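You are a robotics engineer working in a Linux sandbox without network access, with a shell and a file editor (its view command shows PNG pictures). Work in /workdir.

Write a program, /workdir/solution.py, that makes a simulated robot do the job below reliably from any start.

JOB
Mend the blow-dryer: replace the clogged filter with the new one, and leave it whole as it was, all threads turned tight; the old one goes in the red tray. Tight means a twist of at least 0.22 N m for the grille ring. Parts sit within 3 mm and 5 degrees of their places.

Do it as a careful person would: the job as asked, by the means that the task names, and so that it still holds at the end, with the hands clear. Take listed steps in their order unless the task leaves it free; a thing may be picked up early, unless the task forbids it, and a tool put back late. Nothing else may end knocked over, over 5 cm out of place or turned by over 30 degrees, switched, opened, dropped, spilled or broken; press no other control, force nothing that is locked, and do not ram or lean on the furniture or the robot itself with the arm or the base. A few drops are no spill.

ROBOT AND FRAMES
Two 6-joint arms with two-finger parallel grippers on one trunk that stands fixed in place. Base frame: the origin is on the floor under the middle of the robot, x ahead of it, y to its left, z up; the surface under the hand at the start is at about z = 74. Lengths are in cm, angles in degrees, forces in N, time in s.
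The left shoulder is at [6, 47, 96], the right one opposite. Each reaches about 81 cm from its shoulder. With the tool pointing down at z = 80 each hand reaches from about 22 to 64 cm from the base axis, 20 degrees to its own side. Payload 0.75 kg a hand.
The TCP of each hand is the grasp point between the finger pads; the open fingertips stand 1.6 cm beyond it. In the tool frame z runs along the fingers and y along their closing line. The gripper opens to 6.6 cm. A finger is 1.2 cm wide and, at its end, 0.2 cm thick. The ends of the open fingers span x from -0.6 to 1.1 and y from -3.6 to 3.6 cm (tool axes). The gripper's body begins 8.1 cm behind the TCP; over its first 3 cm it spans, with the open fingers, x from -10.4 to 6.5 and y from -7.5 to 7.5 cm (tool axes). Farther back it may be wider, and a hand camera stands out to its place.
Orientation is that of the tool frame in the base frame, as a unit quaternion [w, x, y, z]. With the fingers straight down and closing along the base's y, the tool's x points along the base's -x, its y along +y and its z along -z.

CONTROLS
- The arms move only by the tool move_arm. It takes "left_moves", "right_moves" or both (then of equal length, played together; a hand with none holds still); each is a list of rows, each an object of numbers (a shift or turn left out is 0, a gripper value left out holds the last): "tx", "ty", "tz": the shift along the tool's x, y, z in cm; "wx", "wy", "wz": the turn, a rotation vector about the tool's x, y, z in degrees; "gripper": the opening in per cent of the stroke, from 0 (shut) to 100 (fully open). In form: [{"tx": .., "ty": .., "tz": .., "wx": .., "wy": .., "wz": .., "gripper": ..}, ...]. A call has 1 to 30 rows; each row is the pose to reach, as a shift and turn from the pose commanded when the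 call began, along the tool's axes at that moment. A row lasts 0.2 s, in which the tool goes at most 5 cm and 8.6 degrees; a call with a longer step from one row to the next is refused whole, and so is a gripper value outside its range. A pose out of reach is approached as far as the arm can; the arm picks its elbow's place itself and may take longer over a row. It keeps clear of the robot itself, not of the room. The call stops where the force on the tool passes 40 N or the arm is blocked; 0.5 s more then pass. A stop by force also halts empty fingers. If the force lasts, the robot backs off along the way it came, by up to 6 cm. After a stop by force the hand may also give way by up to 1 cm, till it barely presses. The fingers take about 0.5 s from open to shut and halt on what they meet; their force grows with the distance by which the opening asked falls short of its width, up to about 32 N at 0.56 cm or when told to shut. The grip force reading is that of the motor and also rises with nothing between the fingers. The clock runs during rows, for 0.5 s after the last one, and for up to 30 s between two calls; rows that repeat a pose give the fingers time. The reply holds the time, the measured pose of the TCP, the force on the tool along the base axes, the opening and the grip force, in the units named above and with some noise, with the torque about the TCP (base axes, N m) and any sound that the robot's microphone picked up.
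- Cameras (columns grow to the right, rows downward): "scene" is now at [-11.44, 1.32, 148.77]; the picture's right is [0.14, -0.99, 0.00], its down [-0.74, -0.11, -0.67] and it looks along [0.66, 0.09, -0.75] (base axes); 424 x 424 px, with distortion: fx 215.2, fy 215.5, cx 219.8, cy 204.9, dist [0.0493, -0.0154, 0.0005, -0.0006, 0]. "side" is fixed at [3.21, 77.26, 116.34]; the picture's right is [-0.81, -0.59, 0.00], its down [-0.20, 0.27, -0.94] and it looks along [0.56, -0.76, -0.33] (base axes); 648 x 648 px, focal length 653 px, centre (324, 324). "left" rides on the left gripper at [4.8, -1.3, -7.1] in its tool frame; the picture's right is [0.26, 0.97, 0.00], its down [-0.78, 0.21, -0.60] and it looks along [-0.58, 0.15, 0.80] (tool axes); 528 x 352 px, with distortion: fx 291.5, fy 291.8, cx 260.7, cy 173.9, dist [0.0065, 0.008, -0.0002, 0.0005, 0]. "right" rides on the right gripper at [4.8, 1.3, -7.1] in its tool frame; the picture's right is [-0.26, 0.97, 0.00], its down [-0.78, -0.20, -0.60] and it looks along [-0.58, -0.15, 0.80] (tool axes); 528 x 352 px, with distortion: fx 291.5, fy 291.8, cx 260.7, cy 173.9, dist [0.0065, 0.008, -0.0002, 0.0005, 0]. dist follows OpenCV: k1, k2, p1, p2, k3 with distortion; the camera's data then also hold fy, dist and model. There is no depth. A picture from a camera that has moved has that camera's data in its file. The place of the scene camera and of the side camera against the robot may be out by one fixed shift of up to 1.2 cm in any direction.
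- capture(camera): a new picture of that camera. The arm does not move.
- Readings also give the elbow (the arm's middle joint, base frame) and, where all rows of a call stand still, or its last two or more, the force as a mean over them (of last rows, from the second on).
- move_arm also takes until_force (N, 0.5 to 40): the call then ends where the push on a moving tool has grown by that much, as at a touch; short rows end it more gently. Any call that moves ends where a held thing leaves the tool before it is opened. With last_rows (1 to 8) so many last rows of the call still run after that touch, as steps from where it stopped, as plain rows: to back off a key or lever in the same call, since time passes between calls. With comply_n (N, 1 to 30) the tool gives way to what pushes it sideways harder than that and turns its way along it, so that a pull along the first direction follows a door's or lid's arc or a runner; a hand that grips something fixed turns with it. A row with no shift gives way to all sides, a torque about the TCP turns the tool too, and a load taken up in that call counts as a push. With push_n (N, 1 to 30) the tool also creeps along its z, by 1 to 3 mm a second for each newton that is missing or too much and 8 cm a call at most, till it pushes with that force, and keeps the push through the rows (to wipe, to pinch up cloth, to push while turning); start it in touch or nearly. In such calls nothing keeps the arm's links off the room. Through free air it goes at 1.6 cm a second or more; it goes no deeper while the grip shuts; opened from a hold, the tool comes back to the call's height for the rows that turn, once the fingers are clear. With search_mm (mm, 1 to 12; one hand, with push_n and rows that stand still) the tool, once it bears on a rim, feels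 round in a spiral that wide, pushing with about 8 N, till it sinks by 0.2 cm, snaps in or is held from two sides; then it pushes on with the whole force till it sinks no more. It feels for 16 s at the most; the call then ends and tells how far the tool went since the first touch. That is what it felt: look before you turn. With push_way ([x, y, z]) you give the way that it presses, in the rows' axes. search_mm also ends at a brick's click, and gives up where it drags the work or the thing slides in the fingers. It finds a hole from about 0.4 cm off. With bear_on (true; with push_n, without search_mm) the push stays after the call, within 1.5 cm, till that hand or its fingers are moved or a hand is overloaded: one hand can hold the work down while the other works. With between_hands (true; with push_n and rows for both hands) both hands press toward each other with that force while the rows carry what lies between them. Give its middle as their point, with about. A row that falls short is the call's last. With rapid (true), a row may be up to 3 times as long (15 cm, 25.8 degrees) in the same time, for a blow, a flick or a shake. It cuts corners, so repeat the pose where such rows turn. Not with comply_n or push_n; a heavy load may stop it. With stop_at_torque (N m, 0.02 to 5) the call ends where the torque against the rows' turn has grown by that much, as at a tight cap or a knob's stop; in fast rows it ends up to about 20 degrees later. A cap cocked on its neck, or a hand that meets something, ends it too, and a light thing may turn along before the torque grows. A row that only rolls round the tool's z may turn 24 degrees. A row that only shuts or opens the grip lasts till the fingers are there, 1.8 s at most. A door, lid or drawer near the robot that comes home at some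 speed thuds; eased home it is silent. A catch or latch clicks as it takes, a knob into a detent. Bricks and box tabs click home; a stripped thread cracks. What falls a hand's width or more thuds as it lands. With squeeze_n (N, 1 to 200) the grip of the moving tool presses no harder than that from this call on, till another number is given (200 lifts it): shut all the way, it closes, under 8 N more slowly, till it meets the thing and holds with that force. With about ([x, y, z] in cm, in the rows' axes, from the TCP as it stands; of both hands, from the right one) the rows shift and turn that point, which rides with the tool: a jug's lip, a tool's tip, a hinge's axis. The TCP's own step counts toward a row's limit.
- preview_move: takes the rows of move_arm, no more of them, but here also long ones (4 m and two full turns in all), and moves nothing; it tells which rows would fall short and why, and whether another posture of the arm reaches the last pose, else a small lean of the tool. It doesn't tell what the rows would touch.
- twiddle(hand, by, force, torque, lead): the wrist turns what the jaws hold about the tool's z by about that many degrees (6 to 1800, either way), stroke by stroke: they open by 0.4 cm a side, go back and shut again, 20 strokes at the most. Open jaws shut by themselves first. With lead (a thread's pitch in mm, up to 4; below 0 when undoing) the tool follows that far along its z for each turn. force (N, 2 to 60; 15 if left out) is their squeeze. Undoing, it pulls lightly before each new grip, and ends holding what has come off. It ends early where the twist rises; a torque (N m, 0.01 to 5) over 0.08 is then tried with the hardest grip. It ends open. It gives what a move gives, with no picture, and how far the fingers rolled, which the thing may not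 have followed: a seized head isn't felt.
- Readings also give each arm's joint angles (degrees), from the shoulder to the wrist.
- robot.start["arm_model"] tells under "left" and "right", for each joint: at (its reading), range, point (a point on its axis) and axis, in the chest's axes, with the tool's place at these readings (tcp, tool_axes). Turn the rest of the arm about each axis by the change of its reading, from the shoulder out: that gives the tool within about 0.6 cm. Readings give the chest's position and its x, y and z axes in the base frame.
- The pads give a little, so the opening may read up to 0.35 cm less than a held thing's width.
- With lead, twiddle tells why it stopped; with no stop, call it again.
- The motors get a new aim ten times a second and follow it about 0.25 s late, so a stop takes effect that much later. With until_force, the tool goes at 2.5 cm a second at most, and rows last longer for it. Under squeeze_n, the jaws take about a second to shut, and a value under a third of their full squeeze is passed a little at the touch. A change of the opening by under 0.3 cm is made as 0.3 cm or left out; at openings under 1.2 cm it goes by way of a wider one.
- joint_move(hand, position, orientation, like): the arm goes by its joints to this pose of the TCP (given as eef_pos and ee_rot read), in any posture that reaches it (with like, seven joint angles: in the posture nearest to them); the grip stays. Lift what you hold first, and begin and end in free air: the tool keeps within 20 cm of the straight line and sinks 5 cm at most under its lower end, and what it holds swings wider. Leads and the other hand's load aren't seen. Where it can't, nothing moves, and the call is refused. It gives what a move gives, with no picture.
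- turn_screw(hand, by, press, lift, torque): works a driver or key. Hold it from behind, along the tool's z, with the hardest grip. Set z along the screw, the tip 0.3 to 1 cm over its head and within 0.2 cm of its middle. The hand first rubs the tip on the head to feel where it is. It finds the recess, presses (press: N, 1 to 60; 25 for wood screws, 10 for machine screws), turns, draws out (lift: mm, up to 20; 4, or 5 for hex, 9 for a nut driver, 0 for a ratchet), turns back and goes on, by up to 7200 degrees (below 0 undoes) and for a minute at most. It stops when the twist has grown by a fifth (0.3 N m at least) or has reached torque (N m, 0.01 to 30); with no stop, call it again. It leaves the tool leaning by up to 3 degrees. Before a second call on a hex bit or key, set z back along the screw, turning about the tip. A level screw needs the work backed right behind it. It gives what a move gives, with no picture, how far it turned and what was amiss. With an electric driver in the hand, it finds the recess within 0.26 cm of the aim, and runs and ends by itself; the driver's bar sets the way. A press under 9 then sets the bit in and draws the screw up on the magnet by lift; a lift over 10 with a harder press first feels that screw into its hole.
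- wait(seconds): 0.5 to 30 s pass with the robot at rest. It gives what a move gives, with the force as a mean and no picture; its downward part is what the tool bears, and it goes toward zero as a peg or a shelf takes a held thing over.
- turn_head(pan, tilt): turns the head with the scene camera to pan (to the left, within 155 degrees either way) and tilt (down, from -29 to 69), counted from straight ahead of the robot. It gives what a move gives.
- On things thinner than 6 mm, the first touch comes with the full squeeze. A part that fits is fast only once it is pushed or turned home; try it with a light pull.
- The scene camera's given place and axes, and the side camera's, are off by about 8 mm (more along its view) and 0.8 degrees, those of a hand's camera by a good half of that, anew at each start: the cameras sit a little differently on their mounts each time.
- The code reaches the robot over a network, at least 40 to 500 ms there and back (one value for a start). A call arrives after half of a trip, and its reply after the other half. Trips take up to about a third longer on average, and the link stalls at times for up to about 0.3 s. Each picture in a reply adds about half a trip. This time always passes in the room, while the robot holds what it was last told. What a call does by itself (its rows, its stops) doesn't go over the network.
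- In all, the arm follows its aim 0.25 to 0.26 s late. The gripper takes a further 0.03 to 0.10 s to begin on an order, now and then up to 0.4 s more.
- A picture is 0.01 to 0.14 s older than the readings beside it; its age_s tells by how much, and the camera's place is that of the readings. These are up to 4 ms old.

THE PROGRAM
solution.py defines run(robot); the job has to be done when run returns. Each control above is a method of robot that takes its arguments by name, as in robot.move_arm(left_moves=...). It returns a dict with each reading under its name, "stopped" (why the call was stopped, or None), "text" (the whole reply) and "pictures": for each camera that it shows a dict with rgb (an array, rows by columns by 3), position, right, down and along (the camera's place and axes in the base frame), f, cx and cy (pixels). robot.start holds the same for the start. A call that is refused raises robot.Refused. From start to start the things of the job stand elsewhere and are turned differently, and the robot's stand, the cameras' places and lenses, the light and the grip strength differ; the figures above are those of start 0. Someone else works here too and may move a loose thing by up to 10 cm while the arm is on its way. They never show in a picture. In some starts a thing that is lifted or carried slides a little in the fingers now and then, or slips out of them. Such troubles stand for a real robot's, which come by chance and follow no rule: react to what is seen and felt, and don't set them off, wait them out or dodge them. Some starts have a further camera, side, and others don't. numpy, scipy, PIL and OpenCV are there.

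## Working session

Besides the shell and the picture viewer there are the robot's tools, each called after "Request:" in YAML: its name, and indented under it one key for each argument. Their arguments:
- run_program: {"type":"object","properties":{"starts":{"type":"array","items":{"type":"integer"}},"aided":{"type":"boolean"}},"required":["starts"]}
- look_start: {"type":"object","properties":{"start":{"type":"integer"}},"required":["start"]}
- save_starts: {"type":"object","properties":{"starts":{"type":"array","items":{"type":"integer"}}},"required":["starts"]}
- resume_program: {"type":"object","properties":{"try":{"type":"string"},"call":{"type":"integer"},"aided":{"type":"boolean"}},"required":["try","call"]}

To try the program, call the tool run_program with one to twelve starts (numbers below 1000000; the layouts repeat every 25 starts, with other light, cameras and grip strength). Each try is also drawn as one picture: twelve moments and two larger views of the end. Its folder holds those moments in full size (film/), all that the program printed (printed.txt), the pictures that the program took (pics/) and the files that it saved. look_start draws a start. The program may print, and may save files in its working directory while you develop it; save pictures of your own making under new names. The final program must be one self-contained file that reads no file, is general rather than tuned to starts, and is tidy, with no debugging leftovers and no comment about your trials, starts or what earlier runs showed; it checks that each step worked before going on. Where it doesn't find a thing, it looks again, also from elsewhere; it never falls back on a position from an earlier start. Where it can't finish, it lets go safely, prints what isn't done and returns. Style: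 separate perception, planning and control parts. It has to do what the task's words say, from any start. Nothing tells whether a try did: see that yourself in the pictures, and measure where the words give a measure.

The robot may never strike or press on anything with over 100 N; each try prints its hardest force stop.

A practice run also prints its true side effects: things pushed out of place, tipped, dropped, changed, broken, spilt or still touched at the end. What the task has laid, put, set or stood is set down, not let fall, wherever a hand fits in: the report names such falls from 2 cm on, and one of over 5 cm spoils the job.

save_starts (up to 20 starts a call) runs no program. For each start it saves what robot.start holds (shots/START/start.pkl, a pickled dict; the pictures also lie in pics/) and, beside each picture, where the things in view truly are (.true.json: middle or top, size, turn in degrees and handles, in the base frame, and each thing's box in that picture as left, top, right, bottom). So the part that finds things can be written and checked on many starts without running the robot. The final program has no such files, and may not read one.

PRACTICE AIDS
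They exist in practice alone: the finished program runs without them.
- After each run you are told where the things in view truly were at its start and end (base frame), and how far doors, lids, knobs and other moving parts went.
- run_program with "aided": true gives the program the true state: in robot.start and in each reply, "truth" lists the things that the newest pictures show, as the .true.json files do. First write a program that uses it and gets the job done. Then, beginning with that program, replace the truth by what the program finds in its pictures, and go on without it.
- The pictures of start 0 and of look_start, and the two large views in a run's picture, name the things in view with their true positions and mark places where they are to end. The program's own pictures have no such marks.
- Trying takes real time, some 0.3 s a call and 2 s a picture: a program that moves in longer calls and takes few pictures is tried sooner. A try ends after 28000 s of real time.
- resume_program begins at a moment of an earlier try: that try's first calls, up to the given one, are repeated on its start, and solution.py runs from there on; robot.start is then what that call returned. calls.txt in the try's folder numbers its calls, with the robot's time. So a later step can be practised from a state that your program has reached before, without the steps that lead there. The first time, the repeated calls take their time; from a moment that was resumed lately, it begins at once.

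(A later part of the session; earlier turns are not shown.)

```bash
cd /workdir && cat src/3_perception.py
```

```text
# ======================================================================================
# Perception
# ======================================================================================

GOOD_FIT, CLEAR_FIT = .45, .62
# How far the dryer may be from where it is expected: shifts and turns in its own axes.
DRYER_SEARCH = (2., 2., .75, 3.5, 3.5, 3.5)
DRYER_SHIFT = (.6, .6, .6, 2., 2., 2.)
DRYER_SWAY = (.25, .25, .2, .75, .75, .75)


def sample(image, pixels):
    pixels = pixels.astype(np.float32)
    return cv2.remap(image, pixels[..., 0], pixels[..., 1], cv2.INTER_LINEAR,
                     borderMode=cv2.BORDER_REPLICATE)


class Picture:
    """A camera picture with its lens, its pose and a mask of what the gripper hides."""

    def __init__(self, data):
        self.rgb = np.asarray(data['rgb'], np.float32)
        self.size = np.array(self.rgb.shape[1::-1])
        self.focal = np.array([data['f'], data.get('fy', data['f'])])
        self.centre = np.array([data['cx'], data['cy']])
        self.distortion = data.get('dist', np.zeros(5))
        left, _, right = np.linalg.svd(np.c_[data['right'], data['down'], data['along']])
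        self.pose = frame(data['position'], left @ right)
        self.hidden = np.ones(self.rgb.shape[:2], np.uint8)
        self.hidden[3:-3, 3:-3] = 0

    def plane_points(self, points, pose):
        seen = transform(inv(self.pose) @ pose, points)
        return seen[..., :2] / np.maximum(seen[..., 2:], .1)

    def pixels(self, points, pose=np.eye(4)):
        x, y = np.moveaxis(self.plane_points(points, pose), -1, 0)
        k1, k2, p1, p2, k3 = self.distortion
        r2 = np.minimum(x * x + y * y, 2.5)
        gain = 1 + r2 * (k1 + r2 * (k2 + r2 * k3))
        bent = [x * gain + 2 * p1 * x * y + p2 * (r2 + 2 * x * x),
                y * gain + 2 * p2 * x * y + p1 * (r2 + 2 * y * y)]
        return np.stack(bent, -1) * self.focal + self.centre

    def pixels_and_normals(self, points, tangents, pose):
        pixels = self.pixels(points, pose)
        along = unit(self.pixels(points + 1e-3 * tangents, pose) - pixels)
        return pixels, along[:, ::-1] * [1, -1]

    def mask(self, points, pose, margin=0):
        """1 where a convex body with these points shows, and that many pixels around it."""
        outline = cv2.convexHull(np.round(self.pixels(points, pose)).astype(np.int32))
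        mask = cv2.fillConvexPoly(np.zeros_like(self.hidden), outline, 1)
        return cv2.polylines(mask, [outline], True, 1, max(1, 2 * margin))

    def hide(self, points, pose, margin):
        self.hidden |= self.mask(points, pose, margin)

    @cached_property
    def tones(self):
        """Brightness and two colour differences, with the mat's green stressed."""
        return self.rgb @ np.array([[.55, .55, .55], [-1.3, 2.6, -1.3], [.7, 0, -.7]], 'f').T

    @cached_property
    def grain(self):
        """The slope of the tones that noise alone gives."""
        slopes = np.diff(cv2.GaussianBlur(self.tones, (0, 0), .9), axis=1)
        return float(np.median(norm(slopes, axis=2)))

    @cached_property
    def edge_maps(self):
        """For eight directions, how clearly an edge with that normal lies near each pixel."""
        tones = cv2.GaussianBlur(self.tones, (0, 0), 1.2)
        gain = 20 / (tones[..., :1] + 50)
        across, down = (cv2.Sobel(tones, -1, *order) * gain for order in ((1, 0), (0, 1)))
        slopes = [norm(across * np.cos(a) + down * np.sin(a), axis=2)
                  for a in np.arange(8) * np.pi / 8]
        clear = [np.clip((slopes[k] - 2 * slopes[k - 4]) / 8, 0, 1).astype('f') for k in range(8)]
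        return np.array([cv2.GaussianBlur(cv2.dilate(c, None), (0, 0), 1.5) for c in clear])

    @cached_property
    def against_mat(self):
        """Brightness, greenness and redness of each pixel as logarithms, 0 for the bare mat."""
        red, green, blue = np.moveaxis(np.log(cv2.GaussianBlur(self.rgb, (0, 0), .7) + 8), 2, 0)
        looks = np.dstack([(red + green + blue) / 3, green - (red + blue) / 2, red - blue])
        greenest = looks[..., 1] > .7 * np.percentile(looks[..., 1], 95)
        return looks - np.median(looks[greenest], axis=0)

    def nearest_edges(self, pixels, normals, reach):
        """The best edge along each normal within reach, and whether it is a clear one."""
        steps = np.arange(-reach - 2, reach + 2.01, .5)
        lines = pixels[:, None] + normals[:, None] * steps[:, None]
        aside = (normals[:, ::-1] * [1, -1])[:, None]
        profiles = np.mean([sample(self.tones, lines + k * aside) for k in (-1, 0, 1)], axis=0)
        slopes = 2 * norm(gaussian_filter1d(profiles, 1.4, axis=1, order=1), axis=2)
        before, at, after, steps = slopes[:, :-2], slopes[:, 1:-1], slopes[:, 2:], steps[1:-1]
        peaks = (at >= before) & (at > after) & (abs(steps) <= reach)
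        best = np.arange(len(at)), (peaks * at * np.exp(-.5 * (steps / reach) ** 2)).argmax(1)
        bend = np.minimum((before - 2 * at + after)[best], -1e-6)
        offsets = np.clip(steps[best[1]] + .25 * (before - after)[best] / bend, -reach, reach)
        clear = peaks[best] & (at[best] > 2 + 2.5 * self.grain)
        return pixels + normals * offsets[:, None], clear


@dataclass
class Fit:
    pose: np.ndarray
    score: float    # the share of the shape's edges that the picture bears out


def along_loop(pixels, loop, gap):
    """Evenly spaced places on a closed run of points: from, to and share of the way."""
    ahead = np.roll(loop, -1)
    lengths = np.minimum(norm(pixels[ahead] - pixels[loop], axis=1), 800)
    starts = np.r_[0, np.cumsum(lengths)]
    marks = np.arange(gap / 2, starts[-1], gap)
    k = np.searchsorted(starts, marks, 'right') - 1
    return loop[k], ahead[k], ((marks - starts[k]) / lengths[k])[:, None]


def visible_edges(picture, shape, pose, hidden, gap=3):
    """Points on those edges of the shape that the camera sees, and their tangents."""
    hidden, points, tangents = hidden.copy(), [], []
    from_above = (inv(pose) @ picture.pose)[2, 3] > 1
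    for solid in shape if from_above else shape[::-1]:
        pixels = picture.pixels(solid.points, pose)
        flat = (300 * picture.plane_points(solid.points, pose)).astype(np.float32)
        outline = cv2.convexHull(flat, returnPoints=False).ravel()
        for loop in (outline,) * solid.outlined + (solid.above if from_above else solid.below):
            start, end, share = along_loop(pixels, loop, gap)
            ahead = solid.points[end] - solid.points[start]
            spots = solid.points[start] + share * ahead
            at = np.clip(picture.pixels(spots, pose) + .5, 0, picture.size - 1).astype(int)
            free = hidden[at[:, 1], at[:, 0]] == 0
            points.append(spots[free])
            tangents.append(ahead[free])
        corners = np.round(pixels[outline]).astype(np.int32)
        cv2.fillPoly(hidden, [corners], 1)
        cv2.polylines(hidden, [corners], True, 1, 4)
    return np.vstack(points), np.vstack(tangents)


def refine(picture, shape, expected, change, spread):
    """Draw the shape's edges onto those of the picture, starting from a changed pose."""
    for reach in (5, 4, 3, 2, 2):
        pose = nudged(expected, change)
        points, tangents = visible_edges(picture, shape, pose, picture.hidden)
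        if len(points) < 20:
            return Fit(pose, 0.)
        pixels, normals = picture.pixels_and_normals(points, tangents, pose)
        found, clear = picture.nearest_edges(pixels, normals, reach)

        def misses(trial):
            return ((picture.pixels(points, nudged(expected, trial)) - found) * normals)[clear].sum(1)

        change = robust_fit(misses, change, spread, outlier=.5 * reach, noise=1.)
    return Fit(nudged(expected, change), np.sum(abs(misses(change)) < .8) / (len(points) + 8))


def locate(picture, shape, expected, spread, plausible=lambda pose: True):
    """Fit a shape whose pose may be off by twice the spread: shifts and turns in its own axes."""
    spread, camera = np.array(spread, float), inv(expected) @ picture.pose
    sight = -camera[:3, 3]
    span = int(np.clip(2 * spread[:2].max() * picture.focal[0] / norm(sight), 6, 70)) // 2 * 2
    points, tangents = visible_edges(picture, shape, expected, 0 * picture.hidden, gap=5)
    if len(points) < 10:
        return Fit(expected, 0.)
    maps = np.pad(np.where(picture.hidden, .2, picture.edge_maps),
                  [(0, 0), (2 * span,) * 2, (2 * span,) * 2], constant_values=.2)
    windows = np.lib.stride_tricks.sliding_window_view(maps, (2 * span + 1,) * 2, (1, 2))
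    guesses = []
    for draw in [np.zeros(4), *np.random.default_rng(0).normal(size=(120, 4))]:
        change = np.r_[draw[0] * spread[2] * unit(sight), draw[1:] * spread[3:]]
        pixels, normals = picture.pixels_and_normals(points, tangents, nudged(expected, change))
        directions = np.round(np.arctan2(normals[:, 1], normals[:, 0]) * 8 / np.pi).astype(int) % 8
        at = np.clip(pixels + span + .5, 0, picture.size + 2 * span - 1).astype(int)
        scores = windows[directions, at[:, 1], at[:, 0], ::2, ::2].mean(0)
        offset = 2 * np.array(np.unravel_index(scores.argmax(), scores.shape))[::-1] - span
        distance = (sight + change[:3]) @ camera[:3, 2]
        change[:3] += camera[:3, :2] @ (offset / picture.focal) * distance
        guesses.append((scores.max(), change))
    guesses.sort(key=lambda guess: -guess[0])
    starts = [change for _, change in guesses[:40] if plausible(nudged(expected, change))][:4]
    fits = [refine(picture, shape, expected, change, spread) for change in [np.zeros(6)] + starts]
    return max((fit for fit in fits if plausible(fit.pose)), default=Fit(expected, 0.),
               key=lambda fit: fit.score + .05 * (fit is fits[0]))


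def looks_like(picture, part, pose):
    """Whether the picture has the part's grey shade where that pose puts it."""
    _, outer, height = part.face
    pixels = picture.pixels(turned([(outer - .45, height)]).points, pose)[None]
    looks = sample(picture.against_mat, pixels)[sample(picture.hidden, pixels) == 0]
    if len(looks) < 6:
        return False
    bright, green, red = np.median(looks, axis=0)
    return part.shade[0] < bright < part.shade[1] and green < -.1 and part.tint[0] < red < part.tint[1]


def best_fit(fits, enough, at_least=1):
    """The best of the first fits if it scores enough, else the best of them all."""
    score = attrgetter('score')
    first = max(islice(fits, at_least), key=score)
    return first if first.score > enough else max(first, *fits, key=score)


def locate_lying(picture, part, place):
    """Fit a part that lies about at a place on the table, upright or tumbled over."""
    turns = [(np.eye(3), 3), (np.eye(3), 10)] + [
        (rotation(yaw * UP) @ rotation([0, rest, 0]), 9) for rest in part.rests
        for yaw in ([0] if rest == 180 else range(0, 360, 30))]

    def can_rest(pose):
        return (min(abs(tilt(pose) - rest) for rest in (0, *part.rests)) < 14
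                and -1 < transform(pose, part.points)[:, 2].min() - TABLE < 1.3
                and looks_like(picture, part, pose))

    fits = (locate(picture, part.shape, part.lying(place, axes), (.8, .8, .6, turn, turn, .1), can_rest)
            for axes, turn in turns)
    return best_fit(fits, part.sure_fit, at_least=2)


def locate_on_neck(picture, part, dryer):
    """Fit a part that lies in its seat in the dryer, or askew above it."""
    seat = dryer @ frame(part.seat * UP)
    by_shade = Fit(seat, float(looks_like(picture, part, seat)))
    if part.sunk and refine(picture, NECK, dryer, np.zeros(6), DRYER_SWAY).score > .85:
        return by_shade

    def can_rest(pose):
        offset = inv(seat) @ pose
        shows = not part.sunk or tilt(offset) > 14 or norm(offset[:2, 3]) > .5
        return (shows and transform(offset, part.points)[:, 2].min() > -.8
                and looks_like(picture, part, pose))

    trials = [(seat, (.25, .25, .25, 2, 2, .1))] + [
        (dryer @ frame((part.entry + rise) * UP), (.8, .8, .5, 14, 14, .1)) for rise in (-.3, .6)]
    fit = best_fit((locate(picture, part.shape, *trial, can_rest) for trial in trials), CLEAR_FIT)
    return by_shade if part.sunk and fit.score < CLEAR_FIT else fit


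def locate_held(picture, part, tool, in_tool):
    """Fit a part between the fingers, where it can only slide and swivel in their plane."""
    middle, axis = transform(in_tool, part.grip.height * UP) * [1, 0, 1], in_tool[:3, 2]
    axes = rotation([0, np.degrees(np.arctan2(axis[0], axis[2])), 0])
    expected = tool @ frame(middle - part.grip.height * axes[:, 2], axes)
    fits = (locate(picture, part.shape, expected, spread, partial(looks_like, picture, part))
            for spread in ((.2, .1, .2, 1.5, 3, .1), (.7, .15, .5, 3, 12, .1)))
    return best_fit(fits, part.sure_fit)


def locate_fingers(picture, tool, opening):
    """Fit the tool's pose to the fingers' edges in the picture of its own camera."""
    points, tangents = [], []
    for side, (start, end, count) in product((-1, 1), FINGER_EDGES):
        line = np.linspace(start, end, count + 2)[1:-1] + [0, opening / 2, 0]
        points.extend(line * [1, side, 1])
        tangents.extend([np.subtract(end, start) * [side, 1, side]] * count)
    points, tangents = np.array(points), np.array(tangents)
    in_camera = inv(picture.pose) @ tool

    def tool_at(change):
        return nudged(picture.pose, change) @ in_camera

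    shifts = np.array(list(product(np.linspace(-1.3, 1.3, 27), repeat=3)))
    pixels = picture.pixels(transform(in_camera, points) + shifts[:, None], picture.pose)
    _, normals = picture.pixels_and_normals(points, tangents, tool)
    light = cv2.GaussianBlur(np.log(picture.rgb.mean(2) + 15), (0, 0), 2)
    contrast = sample(light, pixels + 3 * normals) - sample(light, pixels - 3 * normals)
    change = np.r_[shifts[abs(np.clip(contrast, -.7, .7).mean(1)).argmax()], 0, 0, 0]
    for reach in (8, 4, 2, 2):
        pixels, normals = picture.pixels_and_normals(points, tangents, tool_at(change))
        found, clear = picture.nearest_edges(pixels, normals, reach)
        clear &= np.all((pixels > 4) & (pixels < picture.size - 5), axis=1)

        def misses(trial):
            return ((picture.pixels(points, tool_at(trial)) - found) * normals)[clear].sum(1)

        change = robust_fit(misses, change, [.4] * 6, outlier=.5 * reach, noise=.2)
    return Fit(tool_at(change), np.sum(abs(misses(change)) < .5) / len(points))


CELL = .25
GRID = np.stack(np.meshgrid(np.arange(10, 85, CELL), np.arange(-50, 75, CELL), indexing='ij'), -1)


class TopView:
    """A picture laid out on GRID as if all that it shows were at one height over the table."""

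    def __init__(self, picture, height=0.):
        pixels = picture.pixels(np.dstack([GRID, np.full(GRID.shape[:2], TABLE + height)]))
        self.seen = sample(picture.hidden, pixels) == 0
        self.bright, green, red = np.moveaxis(sample(picture.against_mat, pixels), 2, 0)
        self.mat = (green > -.085) & (red < .3) & (self.bright > -1)
        self.red = (green < -.42) & (red > .75)
        self.wood = (green < -.1) & (red > .55) & ~self.red
        self.cream = (red > .2) & (red < .6) & (self.bright > .1)
        self.black = ~self.mat & ~self.red & (self.bright < -.4)
        self.grey = ~self.mat & (red < .24)

    def share(self, values, inner, outer):
        """Around each cell, the mean of the values that are seen between two radii."""
        steps = CELL * np.arange(-int(outer / CELL), int(outer / CELL) + 1)
        radii = np.hypot(steps, steps[:, None])
        kernel = ((radii >= inner) & (radii <= outer)).astype(np.float32)
        total, seen = (cv2.filter2D(layer.astype(np.float32), -1, kernel)
                       for layer in (values * self.seen, self.seen))
        return total / np.maximum(seen, .6 * kernel.sum())

    def share_at(self, values, place, inner, outer):
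        cells = self.seen & (abs(apart(GRID, place) - (inner + outer) / 2) <= (outer - inner) / 2)
        return values[cells].sum() / max(cells.sum(), 1)

    def room(self):
        """From each cell, how far the mat is seen to be bare."""
        return CELL * distance_transform_edt(self.mat & self.seen)


def best_places(scores, least, count):
    """The places of the highest peaks of a map over GRID."""
    scores, places = scores.copy(), []
    while len(places) < count and scores.max() > least:
        places.append(GRID[np.unravel_index(scores.argmax(), scores.shape)])
        scores[apart(GRID, places[-1]) < 4] = -np.inf
    return places


def spot_part(picture, part, near, least=.5):
    """Places where something of the part's size and shade lies on the table, likeliest first."""
    inner, outer, height = part.face
    view = TopView(picture, height)
    around = view.share(view.grey, outer + .5, outer + 1.3)
    hole = view.share(view.grey, 0, inner - .9) if inner else 0
    cover = view.share(view.grey, inner, outer - .15)
    shade = view.share(view.bright * view.grey, inner, outer - .15) / np.maximum(cover, .05)
    scores = (cover - around - .5 * hole) * (part.shade[0] < shade) * (shade < part.shade[1])
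    return best_places(np.where(scores > least, 1 + scores - .006 * apart(GRID, near), 0), 0, 3)


def spot_tray(picture):
    """The middle of the tray-sized oblong that takes in most red and least else, if any."""
    view = TopView(picture, .8 * TRAY_RIM)
    votes = ((2. * view.red - 1) * view.seen).astype(np.float32)
    cells = CELL * np.moveaxis(np.mgrid[-36:37, -36:37], 0, -1)
    oblongs = [np.all(abs(cells @ rotation(yaw * UP)[:2, :2]) < TRAY_SIZE / 2, axis=-1)
               for yaw in range(0, 180, 6)]
    scores = np.max([cv2.filter2D(votes, -1, oblong / oblong.sum()) for oblong in oblongs], axis=0)
    return GRID[scores > .98 * scores.max()].mean(0) if scores.max() > .15 else None


def spot_dryer(picture):
    """The dryer's rough pose from the colours of its grille, body, handle and cradle."""
    marks = (('black', 15.8, [(0, 0)] * 3 + [(1, 0), (-1, 0), (0, 1), (0, -1)]),
             ('cream', 10.5, [(0, y) for y in (2, 0, -2, -4, -8, -10, -13)]),
             ('cream', 7., [(0, 0), (1.5, 0), (-1.5, 0), (0, 1.5), (0, -1.5)]),
             ('wood', .7, list(product((-3, 0, 3), (3.5, -5, -9, -13.5)))))
    layers = [(cv2.blur(getattr(TopView(picture, height), colour).astype('f'), (5, 5)), places)
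              for colour, height, places in marks]
    best = Fit(np.eye(4), 0.)
    for yaw in range(-180, 180, 4):
        axes = rotation(yaw * UP)
        scores = np.mean([np.roll(layer, np.round(-axes[:2, :2] @ place / CELL).astype(int), (0, 1))
                          for layer, places in layers for place in places], axis=0)
        for place in best_places(scores, best.score, 1):
            best = Fit(frame([*place, TABLE + NECK_HEIGHT], axes), scores.max())
    return best
```

```bash
cd /workdir && cat src/4_planning.py src/5_control.py
```

```text
# ======================================================================================
# Planning
# ======================================================================================

BASE, SHOULDER, ELBOW, FOREARM, WRIST, ROLL = range(6)
ROLL_LIMIT = 165.
HOVER_HEIGHT = TABLE + 8.5
CRUISE_HEIGHT = TABLE + NECK_HEIGHT + 6.8


class Arm:
    """The kinematics of one arm."""
    REAL_JOINTS = [0, 1, 3, 4, 5, 6]
    WRIST_LENGTH = 20.
    WRIST_REACH = 59.9

    def __init__(self, start, side):
        model = start['arm_model'][side]
        chest = frame(start['chest position'], np.transpose(start['chest axes']))
        self.rest = np.array(model['at'])[self.REAL_JOINTS]
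        self.limits = np.array(model['range'])[self.REAL_JOINTS] + [6, -6]
        self.limits[WRIST, 0] = 10
        self.points = transform(chest, model['point'])[self.REAL_JOINTS]
        self.axes = unit(np.array(model['axis'])[self.REAL_JOINTS] @ chest[:3, :3].T)
        self.tool = chest @ frame(model['tcp'], np.transpose(model['tool_axes']))
        self.tool[:3, :3] = rotation(rotation_vector(self.tool[:3, :3]))
        self.shoulder = np.r_[self.points[BASE, :2], self.points[SHOULDER, 2]]

    def pose_and_slopes(self, joints):
        """The tool's pose, and its shift and turn for one degree of each joint."""
        pose, points, axes = np.eye(4), [], []
        for point, axis, angle in zip(self.points, self.axes, joints - self.rest):
            points.append(transform(pose, point))
            axes.append(pose[:3, :3] @ axis)
            turn = rotation(axis * angle)
            pose = pose @ frame(point - turn @ point, turn)
        pose = pose @ self.tool
        return pose, np.c_[np.radians(np.cross(axes, pose[:3, 3] - points)), axes].T

    def pose(self, joints):
        return self.pose_and_slopes(joints)[0]

    def solve(self, goal, joints):
        """The joint angles near the given ones for a pose; its place counts most."""
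        weights = np.array([1, 1, 1, .03, .03, .03])
        for _ in range(20):
            pose, slopes = self.pose_and_slopes(joints)
            miss = np.r_[goal[:3, 3] - pose[:3, 3], rotation_vector(goal[:3, :3] @ pose[:3, :3].T)]
            step = np.linalg.lstsq(slopes * weights[:, None], miss * weights, rcond=1e-5)[0]
            joints = joints + step / max(1, abs(step).max() / 15)
            if abs(step).max() < 1e-3:
                break
        return joints

    def bearing(self, place):
        return np.degrees(np.arctan2(*(place[:2] - self.shoulder[:2])[::-1]))

    def serves(self, places, margin=0.):
        """Whether the hand gets to these places on the table from above."""
        return abs(apart(places, self.shoulder) - 38) < 21 - margin

    def within_reach(self, pose):
        """The pose, leaning away from the shoulder as far as the arm's length needs."""
        outward = rotation(.5 * unit(np.cross(pose[:3, 3] - self.shoulder, UP)))
        for _ in range(90):
            if norm(transform(pose, [0, 0, -self.WRIST_LENGTH]) - self.shoulder) < self.WRIST_REACH:
                break
            pose = frame(pose[:3, 3], outward @ pose[:3, :3])
        return pose

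    def line(self, joints, goal, step):
        """Joint angles along a straight way to the goal; a long roll is made beforehand."""
        start, goal = self.pose(joints), self.within_reach(goal)
        way, lean = goal[:3, 3] - start[:3, 3], swing(start[:3, 2], goal[:3, 2])
        count = int(max(norm(way) / step, norm(lean) / 4)) + 1
        path = [joints]
        for share in np.linspace(0, 1, count + 1)[1:]:
            pose = frame(start[:3, 3] + share * way, rotation(share * lean) @ start[:3, :3])
            path.append(self.solve(self.within_reach(pose), path[-1]))
        path = np.array(path)
        end, slopes = self.pose_and_slopes(path[-1])
        rest = rotation_vector(goal[:3, :3] @ end[:3, :3].T) @ slopes[3:, ROLL]
        last = np.clip((path[-1, ROLL] + rest + 180) % 360 - 180, *self.limits[ROLL])
        first = np.clip(joints[ROLL], last - 7 * count, last + 7 * count)
        path[:, ROLL] = np.linspace(first, last, count + 1)
        return list(path[1 if first == joints[ROLL] else 0:])

    def reaches(self, goal):
        """Whether the tool gets to the pose with all joints well within their range."""
        joints = np.array([-self.bearing(goal[:3, 3]), 30, 90, 0, 60, 0])
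        path = np.array(self.line(joints, goal, step=10))
        miss = inv(goal) @ self.pose(path[-1])
        return (np.all((self.limits[:, 0] <= path) & (path <= self.limits[:, 1]))
                and norm(miss[:3, 3]) < .1 and norm(rotation_vector(miss[:3, :3])) < 3)


def tool_axes(yaw, pitch=0.):
    return rotation(yaw * UP) @ FINGERS_DOWN @ rotation([0, pitch, 0])


def tool_over(place, height, yaw=0.):
    return frame([*place[:2], height], tool_axes(yaw))


def backed(tool, distance):
    return tool @ frame([0, 0, -distance])


def grip_pose(band, pose, axes, pad=PAD):
    """The tool's pose, with these axes, for taking a part that lies at pose by a band."""
    return frame(transform(pose, band.height * UP) - axes @ pad, axes)


def holding_pose(tool, in_tool, goal):
    """The tool's pose that brings what it holds to the goal's place and axis."""
    axes = rotation(swing((tool @ in_tool)[:3, 2], goal[:3, 2])) @ tool[:3, :3]
    return frame(goal[:3, 3] - axes @ in_tool[:3, 3], axes)


def fitting_pose(arm, in_tool, goal):
    """A holding pose within reach, with the hand turned as little as may be."""
    poses = [holding_pose(frame(axes=tool_axes(yaw)), in_tool, goal)
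             for yaw in sorted(range(-180, 180, 30), key=abs)]
    return next(filter(arm.reaches, poses), poses[0])


def held_well(part, in_tool):
    """Whether a part sits straight and far enough between the pads to be fitted."""
    x, _, z = transform(in_tool, part.grip.height * UP) - PAD
    return tilt(in_tool) > 166 and abs(x) < .6 and abs(z) < .7


def distance_to_dryer(places, dryer):
    """From the line through the dryer's body and handle, seen from above."""
    local = (np.asarray(places)[..., :2] - dryer[:2, 3]) @ dryer[:2, :2]
    return np.hypot(local[..., 0], local[..., 1] - np.clip(local[..., 1], -13, 0))


def route(start, goal, dryer):
    """Poses that lead to the goal: low over the table, high wherever the dryer is near."""
    if apart(start[:3, 3], goal[:3, 3]) < 2 and angle_between(start[:3, 0], goal[:3, 0]) < 25:
        return [goal]
    lean = max(norm(pose[:2, 2]) for pose in (start, goal))
    places = np.linspace(start[:3, 3], goal[:3, 3], 60)
    near = places[distance_to_dryer(places, dryer) < 10 + 20 * lean]
    corners = [(places[0], start, HOVER_HEIGHT - 1), (places[-1], goal, HOVER_HEIGHT - 1)]
    if len(near):
        corners[1:1] = [(near[0], start, CRUISE_HEIGHT), (near[-1], goal, CRUISE_HEIGHT)]
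    return [frame([x, y, max(z, least)], pose[:3, :3]) for (x, y, z), pose, least in corners] + [goal]


def lookouts(arm):
    """High poses from which the hand's camera sees all sides of the table within its reach."""
    for bearing in -np.sign(arm.shoulder[1]) * np.array([35, 10, 55]):
        place = arm.shoulder + rotation(bearing * UP) @ [45, 0, 0]
        for roll in (0, 75, 150, -75, -150):
            yield tool_over(place, CRUISE_HEIGHT + 2, bearing + roll)


def free_place(room, dryer, arms):
    """A place with room around it, handy to the dryer, that all these arms get to."""
    scores = np.minimum(np.minimum(room, distance_to_dryer(GRID, dryer) - 8), 9)
    scores *= np.all([arm.serves(GRID, margin=3) for arm in arms], axis=0)
    handy = scores - .04 * apart(GRID, dryer[:2, 3] - [4, 0])
    return next(iter(best_places(np.where(scores > 5, handy, 0), 0, 1)), None)


class Surroundings:
    """The tall things on the table, for choosing poses of one arm's tool that clear them."""
    AMPLE = 2.5
    TURNS = [tool_axes(*turn) for turn in product(range(-180, 180, 10), range(-60, 61, 10))]

    def __init__(self, low, dryer, arm):
        depths = CELL * distance_transform_edt(~low)
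        bulky = (depths > 0) & (CELL * distance_transform_edt(depths < 3.5) < 4.5)
        heights = np.minimum(1 + 2 * depths, 22) * bulky
        heights[distance_to_dryer(GRID, dryer) < 2.7] = 12.
        heights[apart(GRID, dryer[:2, 3]) < 3.6] = 17.
        self.tops = np.dstack([GRID, TABLE + heights])[::3, ::3][heights[::3, ::3] > 0]
        self.dryer, self.arm = dryer, arm

    def clearance(self, tool):
        if norm(tool[:3, 3] - transform(self.dryer, 3 * UP)) < 4:
            return self.AMPLE
        points = transform(tool, np.r_[GRIPPER_BODY, FINGERTIPS])
        if points[:len(GRIPPER_BODY), 2].min() < TABLE + 2:
            return 0.
        gaps = points[:, None] - self.tops[apart(self.tops, tool[:3, 3]) < 24]
        gaps[..., 2] = np.maximum(gaps[..., 2], 0)
        return norm(gaps, axis=2).min(initial=self.AMPLE)

    def choose(self, options):
        """Of (tool pose, cost) pairs, the pose that is cheapest, clearest and within reach."""
        best, least = None, np.inf
        priced = [(tool, cost + .3 * norm(tool[:3, 1] - [0, 1, 0])) for tool, cost in options]
        for tool, cost in sorted(priced, key=lambda option: option[1]):
            if cost >= least:
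                break
            clearance = self.clearance(tool)
            total = cost + self.AMPLE - clearance
            if clearance > .6 and total < least and self.arm.reaches(tool):
                best, least = tool, total
        return best

    def view(self, place, radius=2.5):
        """A pose from which the hand's camera sees all of a thing of that radius on the table."""
        short = frame([radius, 0, 0])
        return self.choose((tool_over(place, height, yaw) @ short, (height - HOVER_HEIGHT) / 8)
                           for height in (HOVER_HEIGHT + 1.5, CRUISE_HEIGHT)
                           for yaw in range(-180, 180, 15))

    def grasp(self, band, pose):
        """A pose for taking a part: shutting across its axis, and as nearly along it as may be."""
        axis = pose[:3, 2] if tilt(pose) > 8 else UP
        options = []
        for axes in self.TURNS:
            tool, skew = grip_pose(band, pose, axes), abs(axes[:, 1] @ axis)
            tool[2, 3] += max(0, TABLE + .1 - transform(tool, FINGERTIPS)[:, 2].min())
            if skew < .1:
                options.append((tool, 5 * skew + .1 * angle_between(-axes[:, 2], axis)))
        return self.choose(options)

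    def put_down(self, part, in_tool, place, floor=0.):
        """A pose in which the held part touches the table, as nearly upright as may be."""
        poses = [part.lying(place, axes @ in_tool[:3, :3], floor) for axes in self.TURNS]
        tool = self.choose((pose @ inv(in_tool), .1 * tilt(pose)) for pose in poses)
        if tool is not None and tilt(tool @ in_tool) < 9:
            return holding_pose(tool, in_tool, part.lying(place, floor=floor))
        return tool


# ======================================================================================
# Control
# ======================================================================================

class Setback(Exception):
    """Something has not worked, and the step can be tried again."""


class Unfinished(Exception):
    """The job cannot go on."""


class Hand:
    """One arm with its gripper and camera; it makes up for friction and for the tool's lean."""
    # Where each joint comes to rest against its command, after moving backward and forward.
    LAGS = np.array([[.2, 1.9, .1, .2, .45, .3], [-.1, -.45, -.55, -.2, -.2, -.3]])
    TOUCH = 5.5     # N as read

    def __init__(self, robot, side):
        self.robot, self.side = robot, side
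        self.arm = Arm(robot.start, side)
        self.lags = self.LAGS.copy()
        self.lean = np.zeros(3)     # of the true tool against the one read, in the arm's plane
        self.lean_weight = 1.
        self.part = None            # what it holds,
        self.band = None            # by which band,
        self.in_tool = None         # and that part's pose in the tool frame
        self.left_at = None         # where it last parted with something
        self.read(robot.start)
        self.command = self.joints
        picture = Picture(robot.start['pictures'][side])
        self.mount = self.given_mount = inv(self.tool) @ picture.pose
        self.calibrate(picture)

    def read(self, reply):
        def reading(name):
            return reply[f'{self.side}_{name}']

        axes = Rotation.from_quat(np.roll(reading('ee_rot'), -1)).as_matrix()
        joints = np.array(reading('joint angles'))[Arm.REAL_JOINTS]
        self.joints = self.arm.solve(frame(reading('eef_pos'), axes), joints)
        self.press, self.twist = reading('contact_force')[2], reading('wrist_torque')[2]
        self.width, self.squeeze = reading('gripper_width'), reading('grasp_force')

    def plane(self, pose):
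        return rotation(self.arm.bearing(pose[:3, 3]) * UP)

    def leaned(self, pose, share):
        return frame(pose[:3, 3], rotation(share * self.plane(pose) @ self.lean) @ pose[:3, :3])

    @property
    def tool(self):
        return self.leaned(self.arm.pose(self.joints), 1)

    def level(self, pose, weight):
        """Learn the tool's lean from a thing that stands upright; gives the thing's pose anew."""
        before = self.tool
        self.lean_weight += weight
        self.lean += self.plane(before).T @ swing(pose[:3, 2], UP) * weight / self.lean_weight
        return self.tool @ inv(before) @ pose

    def send(self, commands, **options):
        """Play joint commands as rows of the allowed length; tells whether the arm was stopped."""
        steps, last = [], self.command
        for command in commands:
            change = inv(self.arm.pose(last)) @ self.arm.pose(command)
            turn = max(abs(command - last)[ROLL], norm(rotation_vector(change[:3, :3])))
            most = 23 if np.allclose(command[:ROLL], last[:ROLL]) else 8
            count = int(max(norm(change[:3, 3]) / 4.5, turn / most)) + 1
            steps.extend(np.linspace(last, command, count + 1)[1:])
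            last = command
        return any(self.play(steps[k:k + 30], **options) for k in range(0, len(steps), 30))

    def play(self, steps, opening=None, **options):
        origin, rows = inv(self.arm.pose(self.command)), []
        for step in steps:
            change = origin @ self.arm.pose(step)
            values = np.r_[change[:3, 3], rotation_vector(change[:3, :3])].tolist()
            rows.append(dict(zip(('tx', 'ty', 'tz', 'wx', 'wy', 'wz'), values)))
        if opening is not None:
            rows[-1]['gripper'] = min(100., 100 * opening / FULL_OPENING)
        reply = self.robot.move_arm(**{f'{self.side}_moves': rows}, **options)
        self.read(reply)
        self.command = self.joints if reply['stopped'] else steps[-1]
        if self.part and (self.width < self.band.width - .7 or self.squeeze < 5):
            raise Setback(f'the {self.forget().name} slipped out of the fingers')
        return bool(reply['stopped'])

    def move(self, *goals, step=3.):
        """Go through poses, each joint's command ahead by what friction holds back."""
        path = [self.joints]
        for goal in goals:
            path += self.arm.line(path[-1], self.leaned(goal, -1), step)
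        lag = np.clip(self.joints - self.command, self.lags[1], self.lags[0])
        run, commands = np.zeros(6), []
        for last, joints in zip(path, path[1:]):
            run = np.where(run * (joints - last) > -1e-3, run, 0) + joints - last
            lag = np.where(abs(run) > .3, np.where(run > 0, self.lags[1], self.lags[0]), lag)
            commands.append(joints - lag)
        if self.send(commands + commands[-1:] * (len(commands) > 2)):
            raise Setback(f'the {self.side} arm was stopped on its way')
        if abs(self.press) < self.TOUCH:
            for joint in np.flatnonzero(abs(run) > .8):
                side = int(run[joint] > 0)
                error = (self.joints - self.command)[joint] - self.lags[side, joint]
                self.lags[side, joint] += .35 * np.clip(error, -.6, .6)
            self.lags[::-1].sort(axis=0)

    def trim(self, shift):
        """A small shift: sideways by the wrist, which sticks least, up or down by the shoulder."""
        used = [SHOULDER, WRIST, FOREARM if self.joints[WRIST] > 50 else BASE]
        change = np.zeros(6)
        slopes = self.arm.pose_and_slopes(self.joints)[1][:3]
        change[used] = np.linalg.lstsq(slopes[:, used], shift, rcond=.1)[0]
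        command = self.command + change
        if shift[2]:
            edges = (self.joints + change - self.lags)[:, SHOULDER]
            command[SHOULDER] = (max(command[SHOULDER], edges[1]) if change[SHOULDER] > 0
                                 else min(command[SHOULDER], edges[0]))
        self.send([command])

    def settle(self, goal, tolerance=.13):
        """Go to a pose nearby and correct what is left."""
        self.move(goal, step=1.2)
        for _ in range(4):
            miss = goal[:3, 3] - self.tool[:3, 3]
            miss[2] *= abs(miss[2]) > .3 and self.press < self.TOUCH
            if norm(miss) < tolerance:
                break
            self.trim(.8 * miss)

    def feel_down(self, goal, beyond):
        """Sink in short steps through a pose until the hand bears on something or is beyond it."""
        stalled = False
        for _ in range(20):
            miss = goal[:3, 3] - self.tool[:3, 3]
            if miss[2] > beyond or self.press > self.TOUCH + (-.5 if stalled else 2):
                break
            self.trim(np.r_[np.clip(.5 * miss[:2], -.15, .15), -.35])
            stalled = goal[2, 3] - self.tool[2, 3] < miss[2] + .15

    def back_off(self, distance):
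        self.move(backed(self.tool, distance), step=1.2)

    def roll(self, angle, rise=0., step=22., **options):
        """Turn the tool about its axis, to the left as seen from above."""
        goal = backed(self.arm.pose(self.joints), rise)
        end = self.command + self.arm.solve(goal, self.joints) - self.joints
        end[ROLL] += angle
        return self.send(np.linspace(self.command, end, int(abs(angle) / step) + 2)[1:], **options)

    def open(self, width=FULL_OPENING):
        if abs(self.width - min(width, FULL_OPENING)) > .3:
            self.send([self.command], opening=width)

    def forget(self):
        """Note that the held part is no longer in the fingers, and give it."""
        part, self.part, self.left_at = self.part, None, (self.tool @ self.in_tool)[:3, 3]
        return part

    def release(self):
        """Stop pushing and twisting, then let go."""
        self.forget()
        self.play([self.joints - self.lags.mean(0)] * 3, opening=self.band.width + 1.4)

    def take(self, part, band, pose):
        """Shut the fingers on a band of a part that lies at pose."""
        self.send([self.command], opening=0.)
        self.part, self.band, self.in_tool = part, band, inv(self.tool) @ pose
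        if abs(self.width - band.width) > .5:
            self.release()
            self.back_off(3)
            raise Setback(f'the fingers missed the {part.name}')

    def look(self):
        picture = Picture(self.robot.capture(camera=self.side)['pictures'][self.side])
        self.joints = self.arm.solve(picture.pose @ inv(self.given_mount), self.joints)
        if self.mount is self.given_mount and not self.part:
            self.calibrate(picture)
        picture.pose = self.tool @ self.mount
        for side, body in product((-1, 1), FINGER_BODIES):
            picture.hide((body + [0, self.width / 2, 0]) * [1, side, 1], self.tool, 5)
        return picture

    def calibrate(self, picture):
        """Learn how the camera sits on the hand, if the fingers show clearly."""
        fit = locate_fingers(picture, picture.pose @ inv(self.given_mount), self.width)
        note('calibrate', self.side, fit.score)
        if fit.score > .75:
            self.mount = inv(fit.pose) @ picture.pose
```

```bash
cd /workdir && wc src/*; head -c 28000 src/6_job.py
```

```text
   82   298  2608 src/1_geometry.py
  140   874  6778 src/2_models.py
  368  2375 18916 src/3_perception.py
  231  1353 10982 src/4_planning.py
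  192   962  9101 src/5_control.py
  439  1874 18706 src/6_job.py
   39   192  2842 src/9_dev.py
 1491  7928 69933 total
class Workshop:
    """The two hands, what they know of the table, and how they find, take and put down parts."""

    def __init__(self, robot):
        self.robot = robot
        self.hands = self.left, self.right = Hand(robot, 'left'), Hand(robot, 'right')
        self.dryer = None
        self.places = {}                            # where each part is taken to be
        self.low = np.zeros(GRID.shape[:2], bool)   # where nothing tall stands
        self.view = None                            # the newest picture, from above

    # ---- moving about

    def other(self, hand):
        return self.right if hand is self.left else self.left

    def around(self, hand):
        return Surroundings(self.low, self.dryer, hand.arm)

    @staticmethod
    def cruise(hand, goal):
        """Rise over all that stands on the table, then go to a high pose."""
        hand.move(frame(max(0, CRUISE_HEIGHT - hand.tool[2, 3]) * UP) @ hand.tool, goal)

    def stand_by(self, hand):
        goal = tool_over(hand.arm.shoulder[:2] * [1, .8] + [26, 0], TABLE + 28)
        if norm((goal - hand.tool)[:3, 3]) > 3:
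            self.cruise(hand, goal)

    def go(self, hand, goal):
        if goal is None:
            raise Setback('there is no room for the hand')
        self.stand_by(self.other(hand))
        hand.move(*route(hand.tool, goal, self.dryer))

    def on_neck(self, height):
        return self.dryer @ frame(height * UP)

    def at_neck(self, place):
        return apart(place, self.dryer[:3, 3]) < 4.5

    # ---- looking

    def look(self, hand=None):
        """A picture of a hand's camera, or else of the scene camera."""
        picture = hand.look() if hand else Picture(self.robot.capture(camera='scene')['pictures']['scene'])
        self.view = TopView(picture)
        near = apart(GRID, picture.pose[:3, 3]) < 1.5 * (picture.pose[2, 3] - TABLE)
        self.low |= near & self.view.seen & (self.view.mat | self.view.red)
        return picture

    def track_dryer(self, picture, shape, spread=DRYER_SWAY):
        fit = locate(picture, shape, self.dryer, spread)
        if fit.score > GOOD_FIT:
            self.dryer = fit.pose
        return fit.score > GOOD_FIT

    def see_held(self, hand, refit=True):
        """A picture without what the hand holds; measures how that sits in the fingers."""
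        picture = self.look(hand)
        if refit:
            fit = locate_held(picture, hand.part, hand.tool, hand.in_tool)
            if fit.score > GOOD_FIT:
                hand.in_tool = inv(hand.tool) @ fit.pose
        picture.hide(hand.part.points, hand.tool @ hand.in_tool, 3)
        self.view = TopView(picture)
        return picture

    def see(self, hand, part, place):
        """The part's pose if the hand's camera shows it in the dryer or on the table."""
        picture = self.look(hand)
        if self.at_neck(place):
            if part.sunk:
                self.track_dryer(picture, OPEN_DRYER, DRYER_SHIFT)
            fit = locate_on_neck(picture, part, self.dryer)
            if fit.score > GOOD_FIT:
                if not part.sunk:
                    picture.hide(part.points, fit.pose, 3)
                    self.track_dryer(picture, OPEN_DRYER, DRYER_SHIFT)
                return fit.pose
        for spot in spot_part(picture, part, place, least=.3):
            fit = locate_lying(picture, part, spot)
            if fit.score > GOOD_FIT:
                return hand.level(fit.pose, 1) if tilt(fit.pose) < 9 else fit.pose
        return None

    def hand_for(self, place, preferred):
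        if self.at_neck(place):
            return self.left
        if preferred.arm.serves(place):
            return preferred
        return min(self.hands, key=lambda hand: apart(place, hand.arm.shoulder))

    def survey(self):
        """Pictures of the table from ever more sides."""
        for hand in self.hands:
            self.stand_by(hand)
        yield self.look()
        for hand in self.hands:
            for goal in lookouts(hand.arm):
                self.stand_by(self.other(hand))
                self.cruise(hand, goal)
                yield self.look(hand)

    def find(self, part, preferred):
        """Look where the part should be, then all over; gives the hand for it and its pose."""
        last = self.places.get(part, self.dryer[:3, 3])
        spots = (spot for picture in self.survey() for spot in spot_part(picture, part, last, .35))
        for place in chain([last], spots, [self.dryer[:3, 3]]):
            hand = self.hand_for(place, preferred)
            if apart(place, hand.tool[:3, 3]) > 3:
                view = (tool_over(self.dryer[:3, 3], CRUISE_HEIGHT - 1) if self.at_neck(place)
                        else self.around(hand).view(place))
                if view is None:
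                    continue
                self.go(hand, view)
            hand.open()
            pose = self.see(hand, part, place)
            if pose is not None:
                self.places[part] = pose[:3, 3]
                return self.hand_for(pose[:3, 3], preferred), pose
        raise Setback(f'the {part.name} is nowhere to be seen')

    # ---- taking and putting down

    def pick_up(self, hand, part, pose):
        """Close in on a part, looking anew at each stage, then take and lift it."""
        band = part.grip if tilt(pose) < 60 else part.girth
        grasp = self.around(hand).grasp(band, pose)
        if grasp is None:
            raise Setback(f'the hand cannot get at the {part.name}')
        self.go(hand, backed(grasp, 2.7))
        hand.open(band.width + 1.9)
        for gaps, slack in (((1.5, 0), 1.5), ((0,), .7)):
            seen = self.see(hand, part, pose[:3, 3])
            shift = np.inf if seen is None else transform(seen - pose, band.height * UP)
            if norm(shift) > slack or angle_between(seen[:3, 2], pose[:3, 2]) > 25:
                hand.back_off(3)
                self.places[part] = (pose if seen is None else seen)[:3, 3]
                raise Setback(f'the {part.name} was not where it had been seen')
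            grasp, pose = frame(shift) @ grasp, seen
            for gap in gaps:
                if norm((backed(grasp, gap) - hand.tool)[:3, 3] / [.2, .2, .4]) > 1:
                    hand.settle(backed(grasp, gap))
        hand.take(part, band, pose)
        hand.move(frame(3 * UP) @ hand.tool, step=.6)
        self.see_held(hand)

    def set_down(self, hand, goal):
        """Lower what the hand holds until it bears on the table, and leave it there."""
        hand.move(frame(1.2 * UP) @ goal, step=1.2)
        hand.feel_down(goal, beyond=1.5)
        if hand.tool[2, 3] > goal[2, 3] + 1.4:
            hand.move(frame(5 * UP) @ hand.tool)
            raise Setback(f'something lies under the {hand.part.name}')
        hand.release()
        hand.back_off(6)

    def hover(self, hand, place, floor=0.):
        """Bring what the hand holds over a place; gives the pose for putting it down there."""
        goal = self.around(hand).put_down(hand.part, hand.in_tool, place, floor)
        self.go(hand, None if goal is None else frame(6.5 * UP) @ goal)
        resting = goal @ hand.in_tool
        self.see_held(hand)
        return holding_pose(goal, hand.in_tool, resting)

    def set_aside(self, hand, taker):
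        """Put what the hand holds on a bare place from which the taker can fetch it."""
        self.look()
        place = free_place(self.view.room(), self.dryer, [hand.arm, taker.arm])
        if place is None:
            self.stand_by(hand)
            raise Setback('there is no bare place on the table')
        goal = self.hover(hand, place)
        if self.view.share_at(self.view.mat, place, 0, 4.5) < .8:
            raise Setback('something lies where the part was to go')
        self.set_down(hand, goal)

    def bring(self, part, hand, arrived, put):
        """Fetch a part into a hand and put it, until it is seen to have arrived."""
        trouble = f'the {part.name} did not get to its place'
        for _ in range(12):
            holder = next((each for each in self.hands if each.part), None)
            try:
                if holder is None:
                    holder, pose = self.find(part, hand)
                    if arrived(pose):
                        return
                    self.pick_up(holder, part, pose)
                if holder is hand and held_well(part, hand.in_tool):
                    put()
                else:
                    self.set_aside(holder, hand)
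            except Setback as setback:
                note('SETBACK', setback)
                trouble = setback
            if holder and holder.left_at is not None:
                self.places[part], holder.left_at = holder.left_at, None
        raise Unfinished(trouble)


# ======================================================================================
# The job
# ======================================================================================

# In N m as read, with the wrist's friction: the twist that counts as tight, and the one aimed at.
TIGHT_TWIST, AIMED_TWIST = .35, .5


class Repair(Workshop):
    """The steps of the repair."""

    def __init__(self, robot):
        super().__init__(robot)
        self.home = None        # the dryer's pose as it was found
        self.tray = None        # where the tray is taken to be
        self.ring_turns = 0.    # by which the ring is undone

    # ---- the dryer

    def find_dryer(self):
        hand, shape = self.left, whole_dryer(RING_HOME) + CRADLE
        for picture in self.survey():
            rough = spot_dryer(picture)
            note('rough', rough.score, rough.pose)
            if rough.score < .4:
                continue
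            self.dryer = rough.pose
            for place in spot_part(picture, NEW_FILTER, self.dryer[:3, 3])[:1]:
                self.places[NEW_FILTER] = place
            for short, rise, spread, weight in ((5, 3, DRYER_SEARCH, 10), (3, 0, DRYER_SHIFT, 50)):
                self.go(hand, tool_over(self.dryer[:2, 3] - [short, 0], CRUISE_HEIGHT + rise))
                if not self.track_dryer(self.look(hand), shape, spread):
                    break
                self.dryer = hand.level(self.dryer, weight)
            else:
                self.home = self.dryer
                return
        raise Unfinished('the dryer is nowhere to be seen')

    def seated(self, part, pose):
        offset = inv(self.on_neck(part.seat)) @ pose
        note('seated?', offset)
        return norm(offset[:2, 3]) < .35 and -.9 < offset[2, 3] < .4 and tilt(offset) < 6

    def watch(self, refit=True):
        """The pose of the held part against the dryer."""
        self.track_dryer(self.see_held(self.left, refit),
                         COVERED_DRYER if self.left.part is RING else OPEN_DRYER)
        return inv(self.dryer) @ self.left.tool @ self.left.in_tool

    def let_go_at_neck(self):
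        self.left.release()
        self.left.back_off(2.7)

    # ---- the thread

    @property
    def ring_height(self):
        return RING_HOME + THREAD_PITCH * np.clip(self.ring_turns, 0, THREAD_TURNS)

    def grip_ring(self, roll):
        """Take the ring on the dryer in line with its thread, with the wrist rolled about that far."""
        hand = self.left

        def grasp():
            yaw = roll + hand.arm.bearing(self.dryer[:3, 3])
            axes = rotation(swing(UP, self.dryer[:3, 2])) @ tool_axes(yaw)
            return grip_pose(RING.grip, self.on_neck(self.ring_height), axes, PAD * [.2, 0, 1])

        hand.open()
        for _ in range(4):
            hand.move(backed(grasp(), 2.7))
            if self.track_dryer(self.look(hand), whole_dryer(self.ring_height), DRYER_SHIFT):
                hand.settle(backed(grasp(), 1.4), .17)
                hand.settle(grasp())
                hand.take(RING, RING.grip, self.on_neck(self.ring_height))
                return
            roll *= .8
        raise Setback('the ring is not seen clearly on the dryer')

    def turn_ring(self, roll, **options):
        """Turn the held ring until the wrist is rolled that far; tells whether it was stopped."""
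        before = self.left.joints[ROLL]
        stopped = self.left.roll(roll - before, THREAD_PITCH * (roll - before) / 360, **options)
        self.ring_turns += (self.left.joints[ROLL] - before) / 360
        return stopped

    def unscrew_ring(self):
        """Turn the ring back until a short lift shows that it has left the dryer behind."""
        hand = self.left
        for _ in range(8):
            self.grip_ring(-ROLL_LIMIT)
            self.turn_ring(ROLL_LIMIT, step=8)
            if self.ring_turns > THREAD_TURNS + .5:
                resting = hand.tool
                hand.settle(backed(resting, 1.2))
                if self.watch()[2, 3] > RING.seat + .5:
                    hand.move(backed(resting, 3), step=.6)
                    return
                hand.settle(resting)
            self.let_go_at_neck()
        raise Unfinished('the ring does not come off')

    def straighten_dryer(self):
        """Ease the dryer, held by its ring, back to where it stood in its cradle."""
        hand = self.left
        ring = (hand.tool @ hand.in_tool)[:3, 3]
        note('off home', ring - self.home[:3, 3])
        if apart(ring, self.home[:3, 3]) > .5:
            upright = frame([*self.home[:2, 3], ring[2]], self.home[:3, :3])
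            hand.move(holding_pose(hand.tool, hand.in_tool, upright), step=.2)

    def tighten_stroke(self):
        """Turn the ring on by one stroke of the wrist; tells whether it is tight then."""
        hand = self.left
        self.grip_ring(ROLL_LIMIT)
        hand.feel_down(hand.tool, beyond=.4)
        if self.turn_ring(-ROLL_LIMIT + 15, step=6, stop_at_torque=.15):
            for _ in range(10):
                self.turn_ring(hand.joints[ROLL] - 2)
                if hand.twist > AIMED_TWIST:
                    break
        tight = hand.twist > TIGHT_TWIST
        note('turns', self.ring_turns, 'twist', hand.twist)
        if tight:
            self.straighten_dryer()
        self.let_go_at_neck()
        return tight

    def tighten_ring(self):
        """Screw the ring on; tells whether it ran down its whole thread and sits tight and straight."""
        self.ring_turns = THREAD_TURNS
        for _ in range(7):
            with suppress(Setback):
                if self.tighten_stroke():
                    pose = self.see(self.left, RING, self.dryer[:3, 3])
                    return self.ring_turns < .5 and (pose is None or self.seated(RING, pose))
        return False

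    # ---- the parts

    def pick_up(self, hand, part, pose):
        if part is RING and self.seated(RING, pose):
            self.unscrew_ring()
        else:
            super().pick_up(hand, part, pose)

    def take_off(self, part, taker):
        self.bring(part, self.left, lambda pose: not self.at_neck(pose[:3, 3]),
                   partial(self.set_aside, self.left, taker))

    def insert(self):
        """Lower the held part into its seat; where it meets the rim, lift it and aim anew."""
        hand, part = self.left, self.left.part

        def holding(height):
            return holding_pose(hand.tool, hand.in_tool, self.on_neck(height))

        self.go(hand, fitting_pose(hand.arm, hand.in_tool, self.on_neck(part.entry + 2.2)))
        note('rel high', self.watch())
        for _ in range(8):
            hand.settle(holding(part.entry + .7))
            note('rel low', self.watch())
            if not held_well(part, hand.in_tool):
                break
            hand.feel_down(holding(part.entry), beyond=part.entry - part.seat + .2)
            rel = self.watch(refit=not part.sunk)
            note('rel down', rel)
            if rel[2, 3] < (part.entry + part.seat) / 2:
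                self.let_go_at_neck()
                return
        hand.back_off(2)

    def put_in(self, part):
        self.bring(part, self.left, partial(self.seated, part), self.insert)

    def close_dryer(self):
        """Fit the grille and screw the ring on; a ring that binds early comes off again."""
        for attempt in range(3):
            if attempt:
                self.take_off(RING, self.left)
            self.put_in(GRILLE)
            self.put_in(RING)
            if self.tighten_ring():
                return
        raise Unfinished('the ring does not run down its thread')

    def put_in_tray(self):
        hand = self.right
        for tray in chain([self.tray], map(spot_tray, self.survey())):
            if tray is not None:
                self.go(hand, self.around(hand).view(tray, TRAY_SIZE.mean() / 2))
                tray = spot_tray(self.see_held(hand))
            note('tray', tray)
            if tray is not None:
                goal = self.hover(hand, tray, TRAY_FLOOR)
                if self.view.share_at(self.view.red, tray, 0, 3.5) > .9:
                    self.set_down(hand, goal)
                    return
        raise Unfinished('the tray is nowhere to be seen')

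    def discard(self):
        self.tray = spot_tray(next(self.survey()))
        self.bring(OLD_FILTER, self.right,
                   lambda pose: self.view.share_at(self.view.red, pose[:3, 3], 2.8, 3.5) > .8,
                   self.put_in_tray)

    # ---- the whole

    def clear_hands(self):
        """Put down whatever is still held, and take the hands away."""
        for hand, _ in product(sorted(self.hands, key=lambda hand: not hand.part), range(4)):
            with suppress(Setback, self.robot.Refused):
                if hand.part:
                    self.set_aside(hand, hand)
                self.stand_by(hand)

    def do(self):
        steps = [('find the dryer', self.find_dryer),
                 ('unscrew the ring', partial(self.take_off, RING, self.left)),
                 ('take off the grille', partial(self.take_off, GRILLE, self.left)),
                 ('take out the clogged filter', partial(self.take_off, OLD_FILTER, self.right)),
                 ('put in the new filter', partial(self.put_in, NEW_FILTER)),
                 ('fit the grille and tighten the ring', self.close_dryer),
                 ('put the clogged filter in the tray', self.discard)]
        try:
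            while steps:
                note('STEP', steps[0][0])
                steps[0][1]()
                del steps[0]
            print('The dryer is mended, and the clogged filter lies in the tray.')
        except (Setback, Unfinished, self.robot.Refused) as trouble:
            print(f'Stopped: {trouble}. Not done: {", ".join(name for name, _ in steps)}.')
        self.clear_hands()


def run(robot):
    Repair(robot).do()
```

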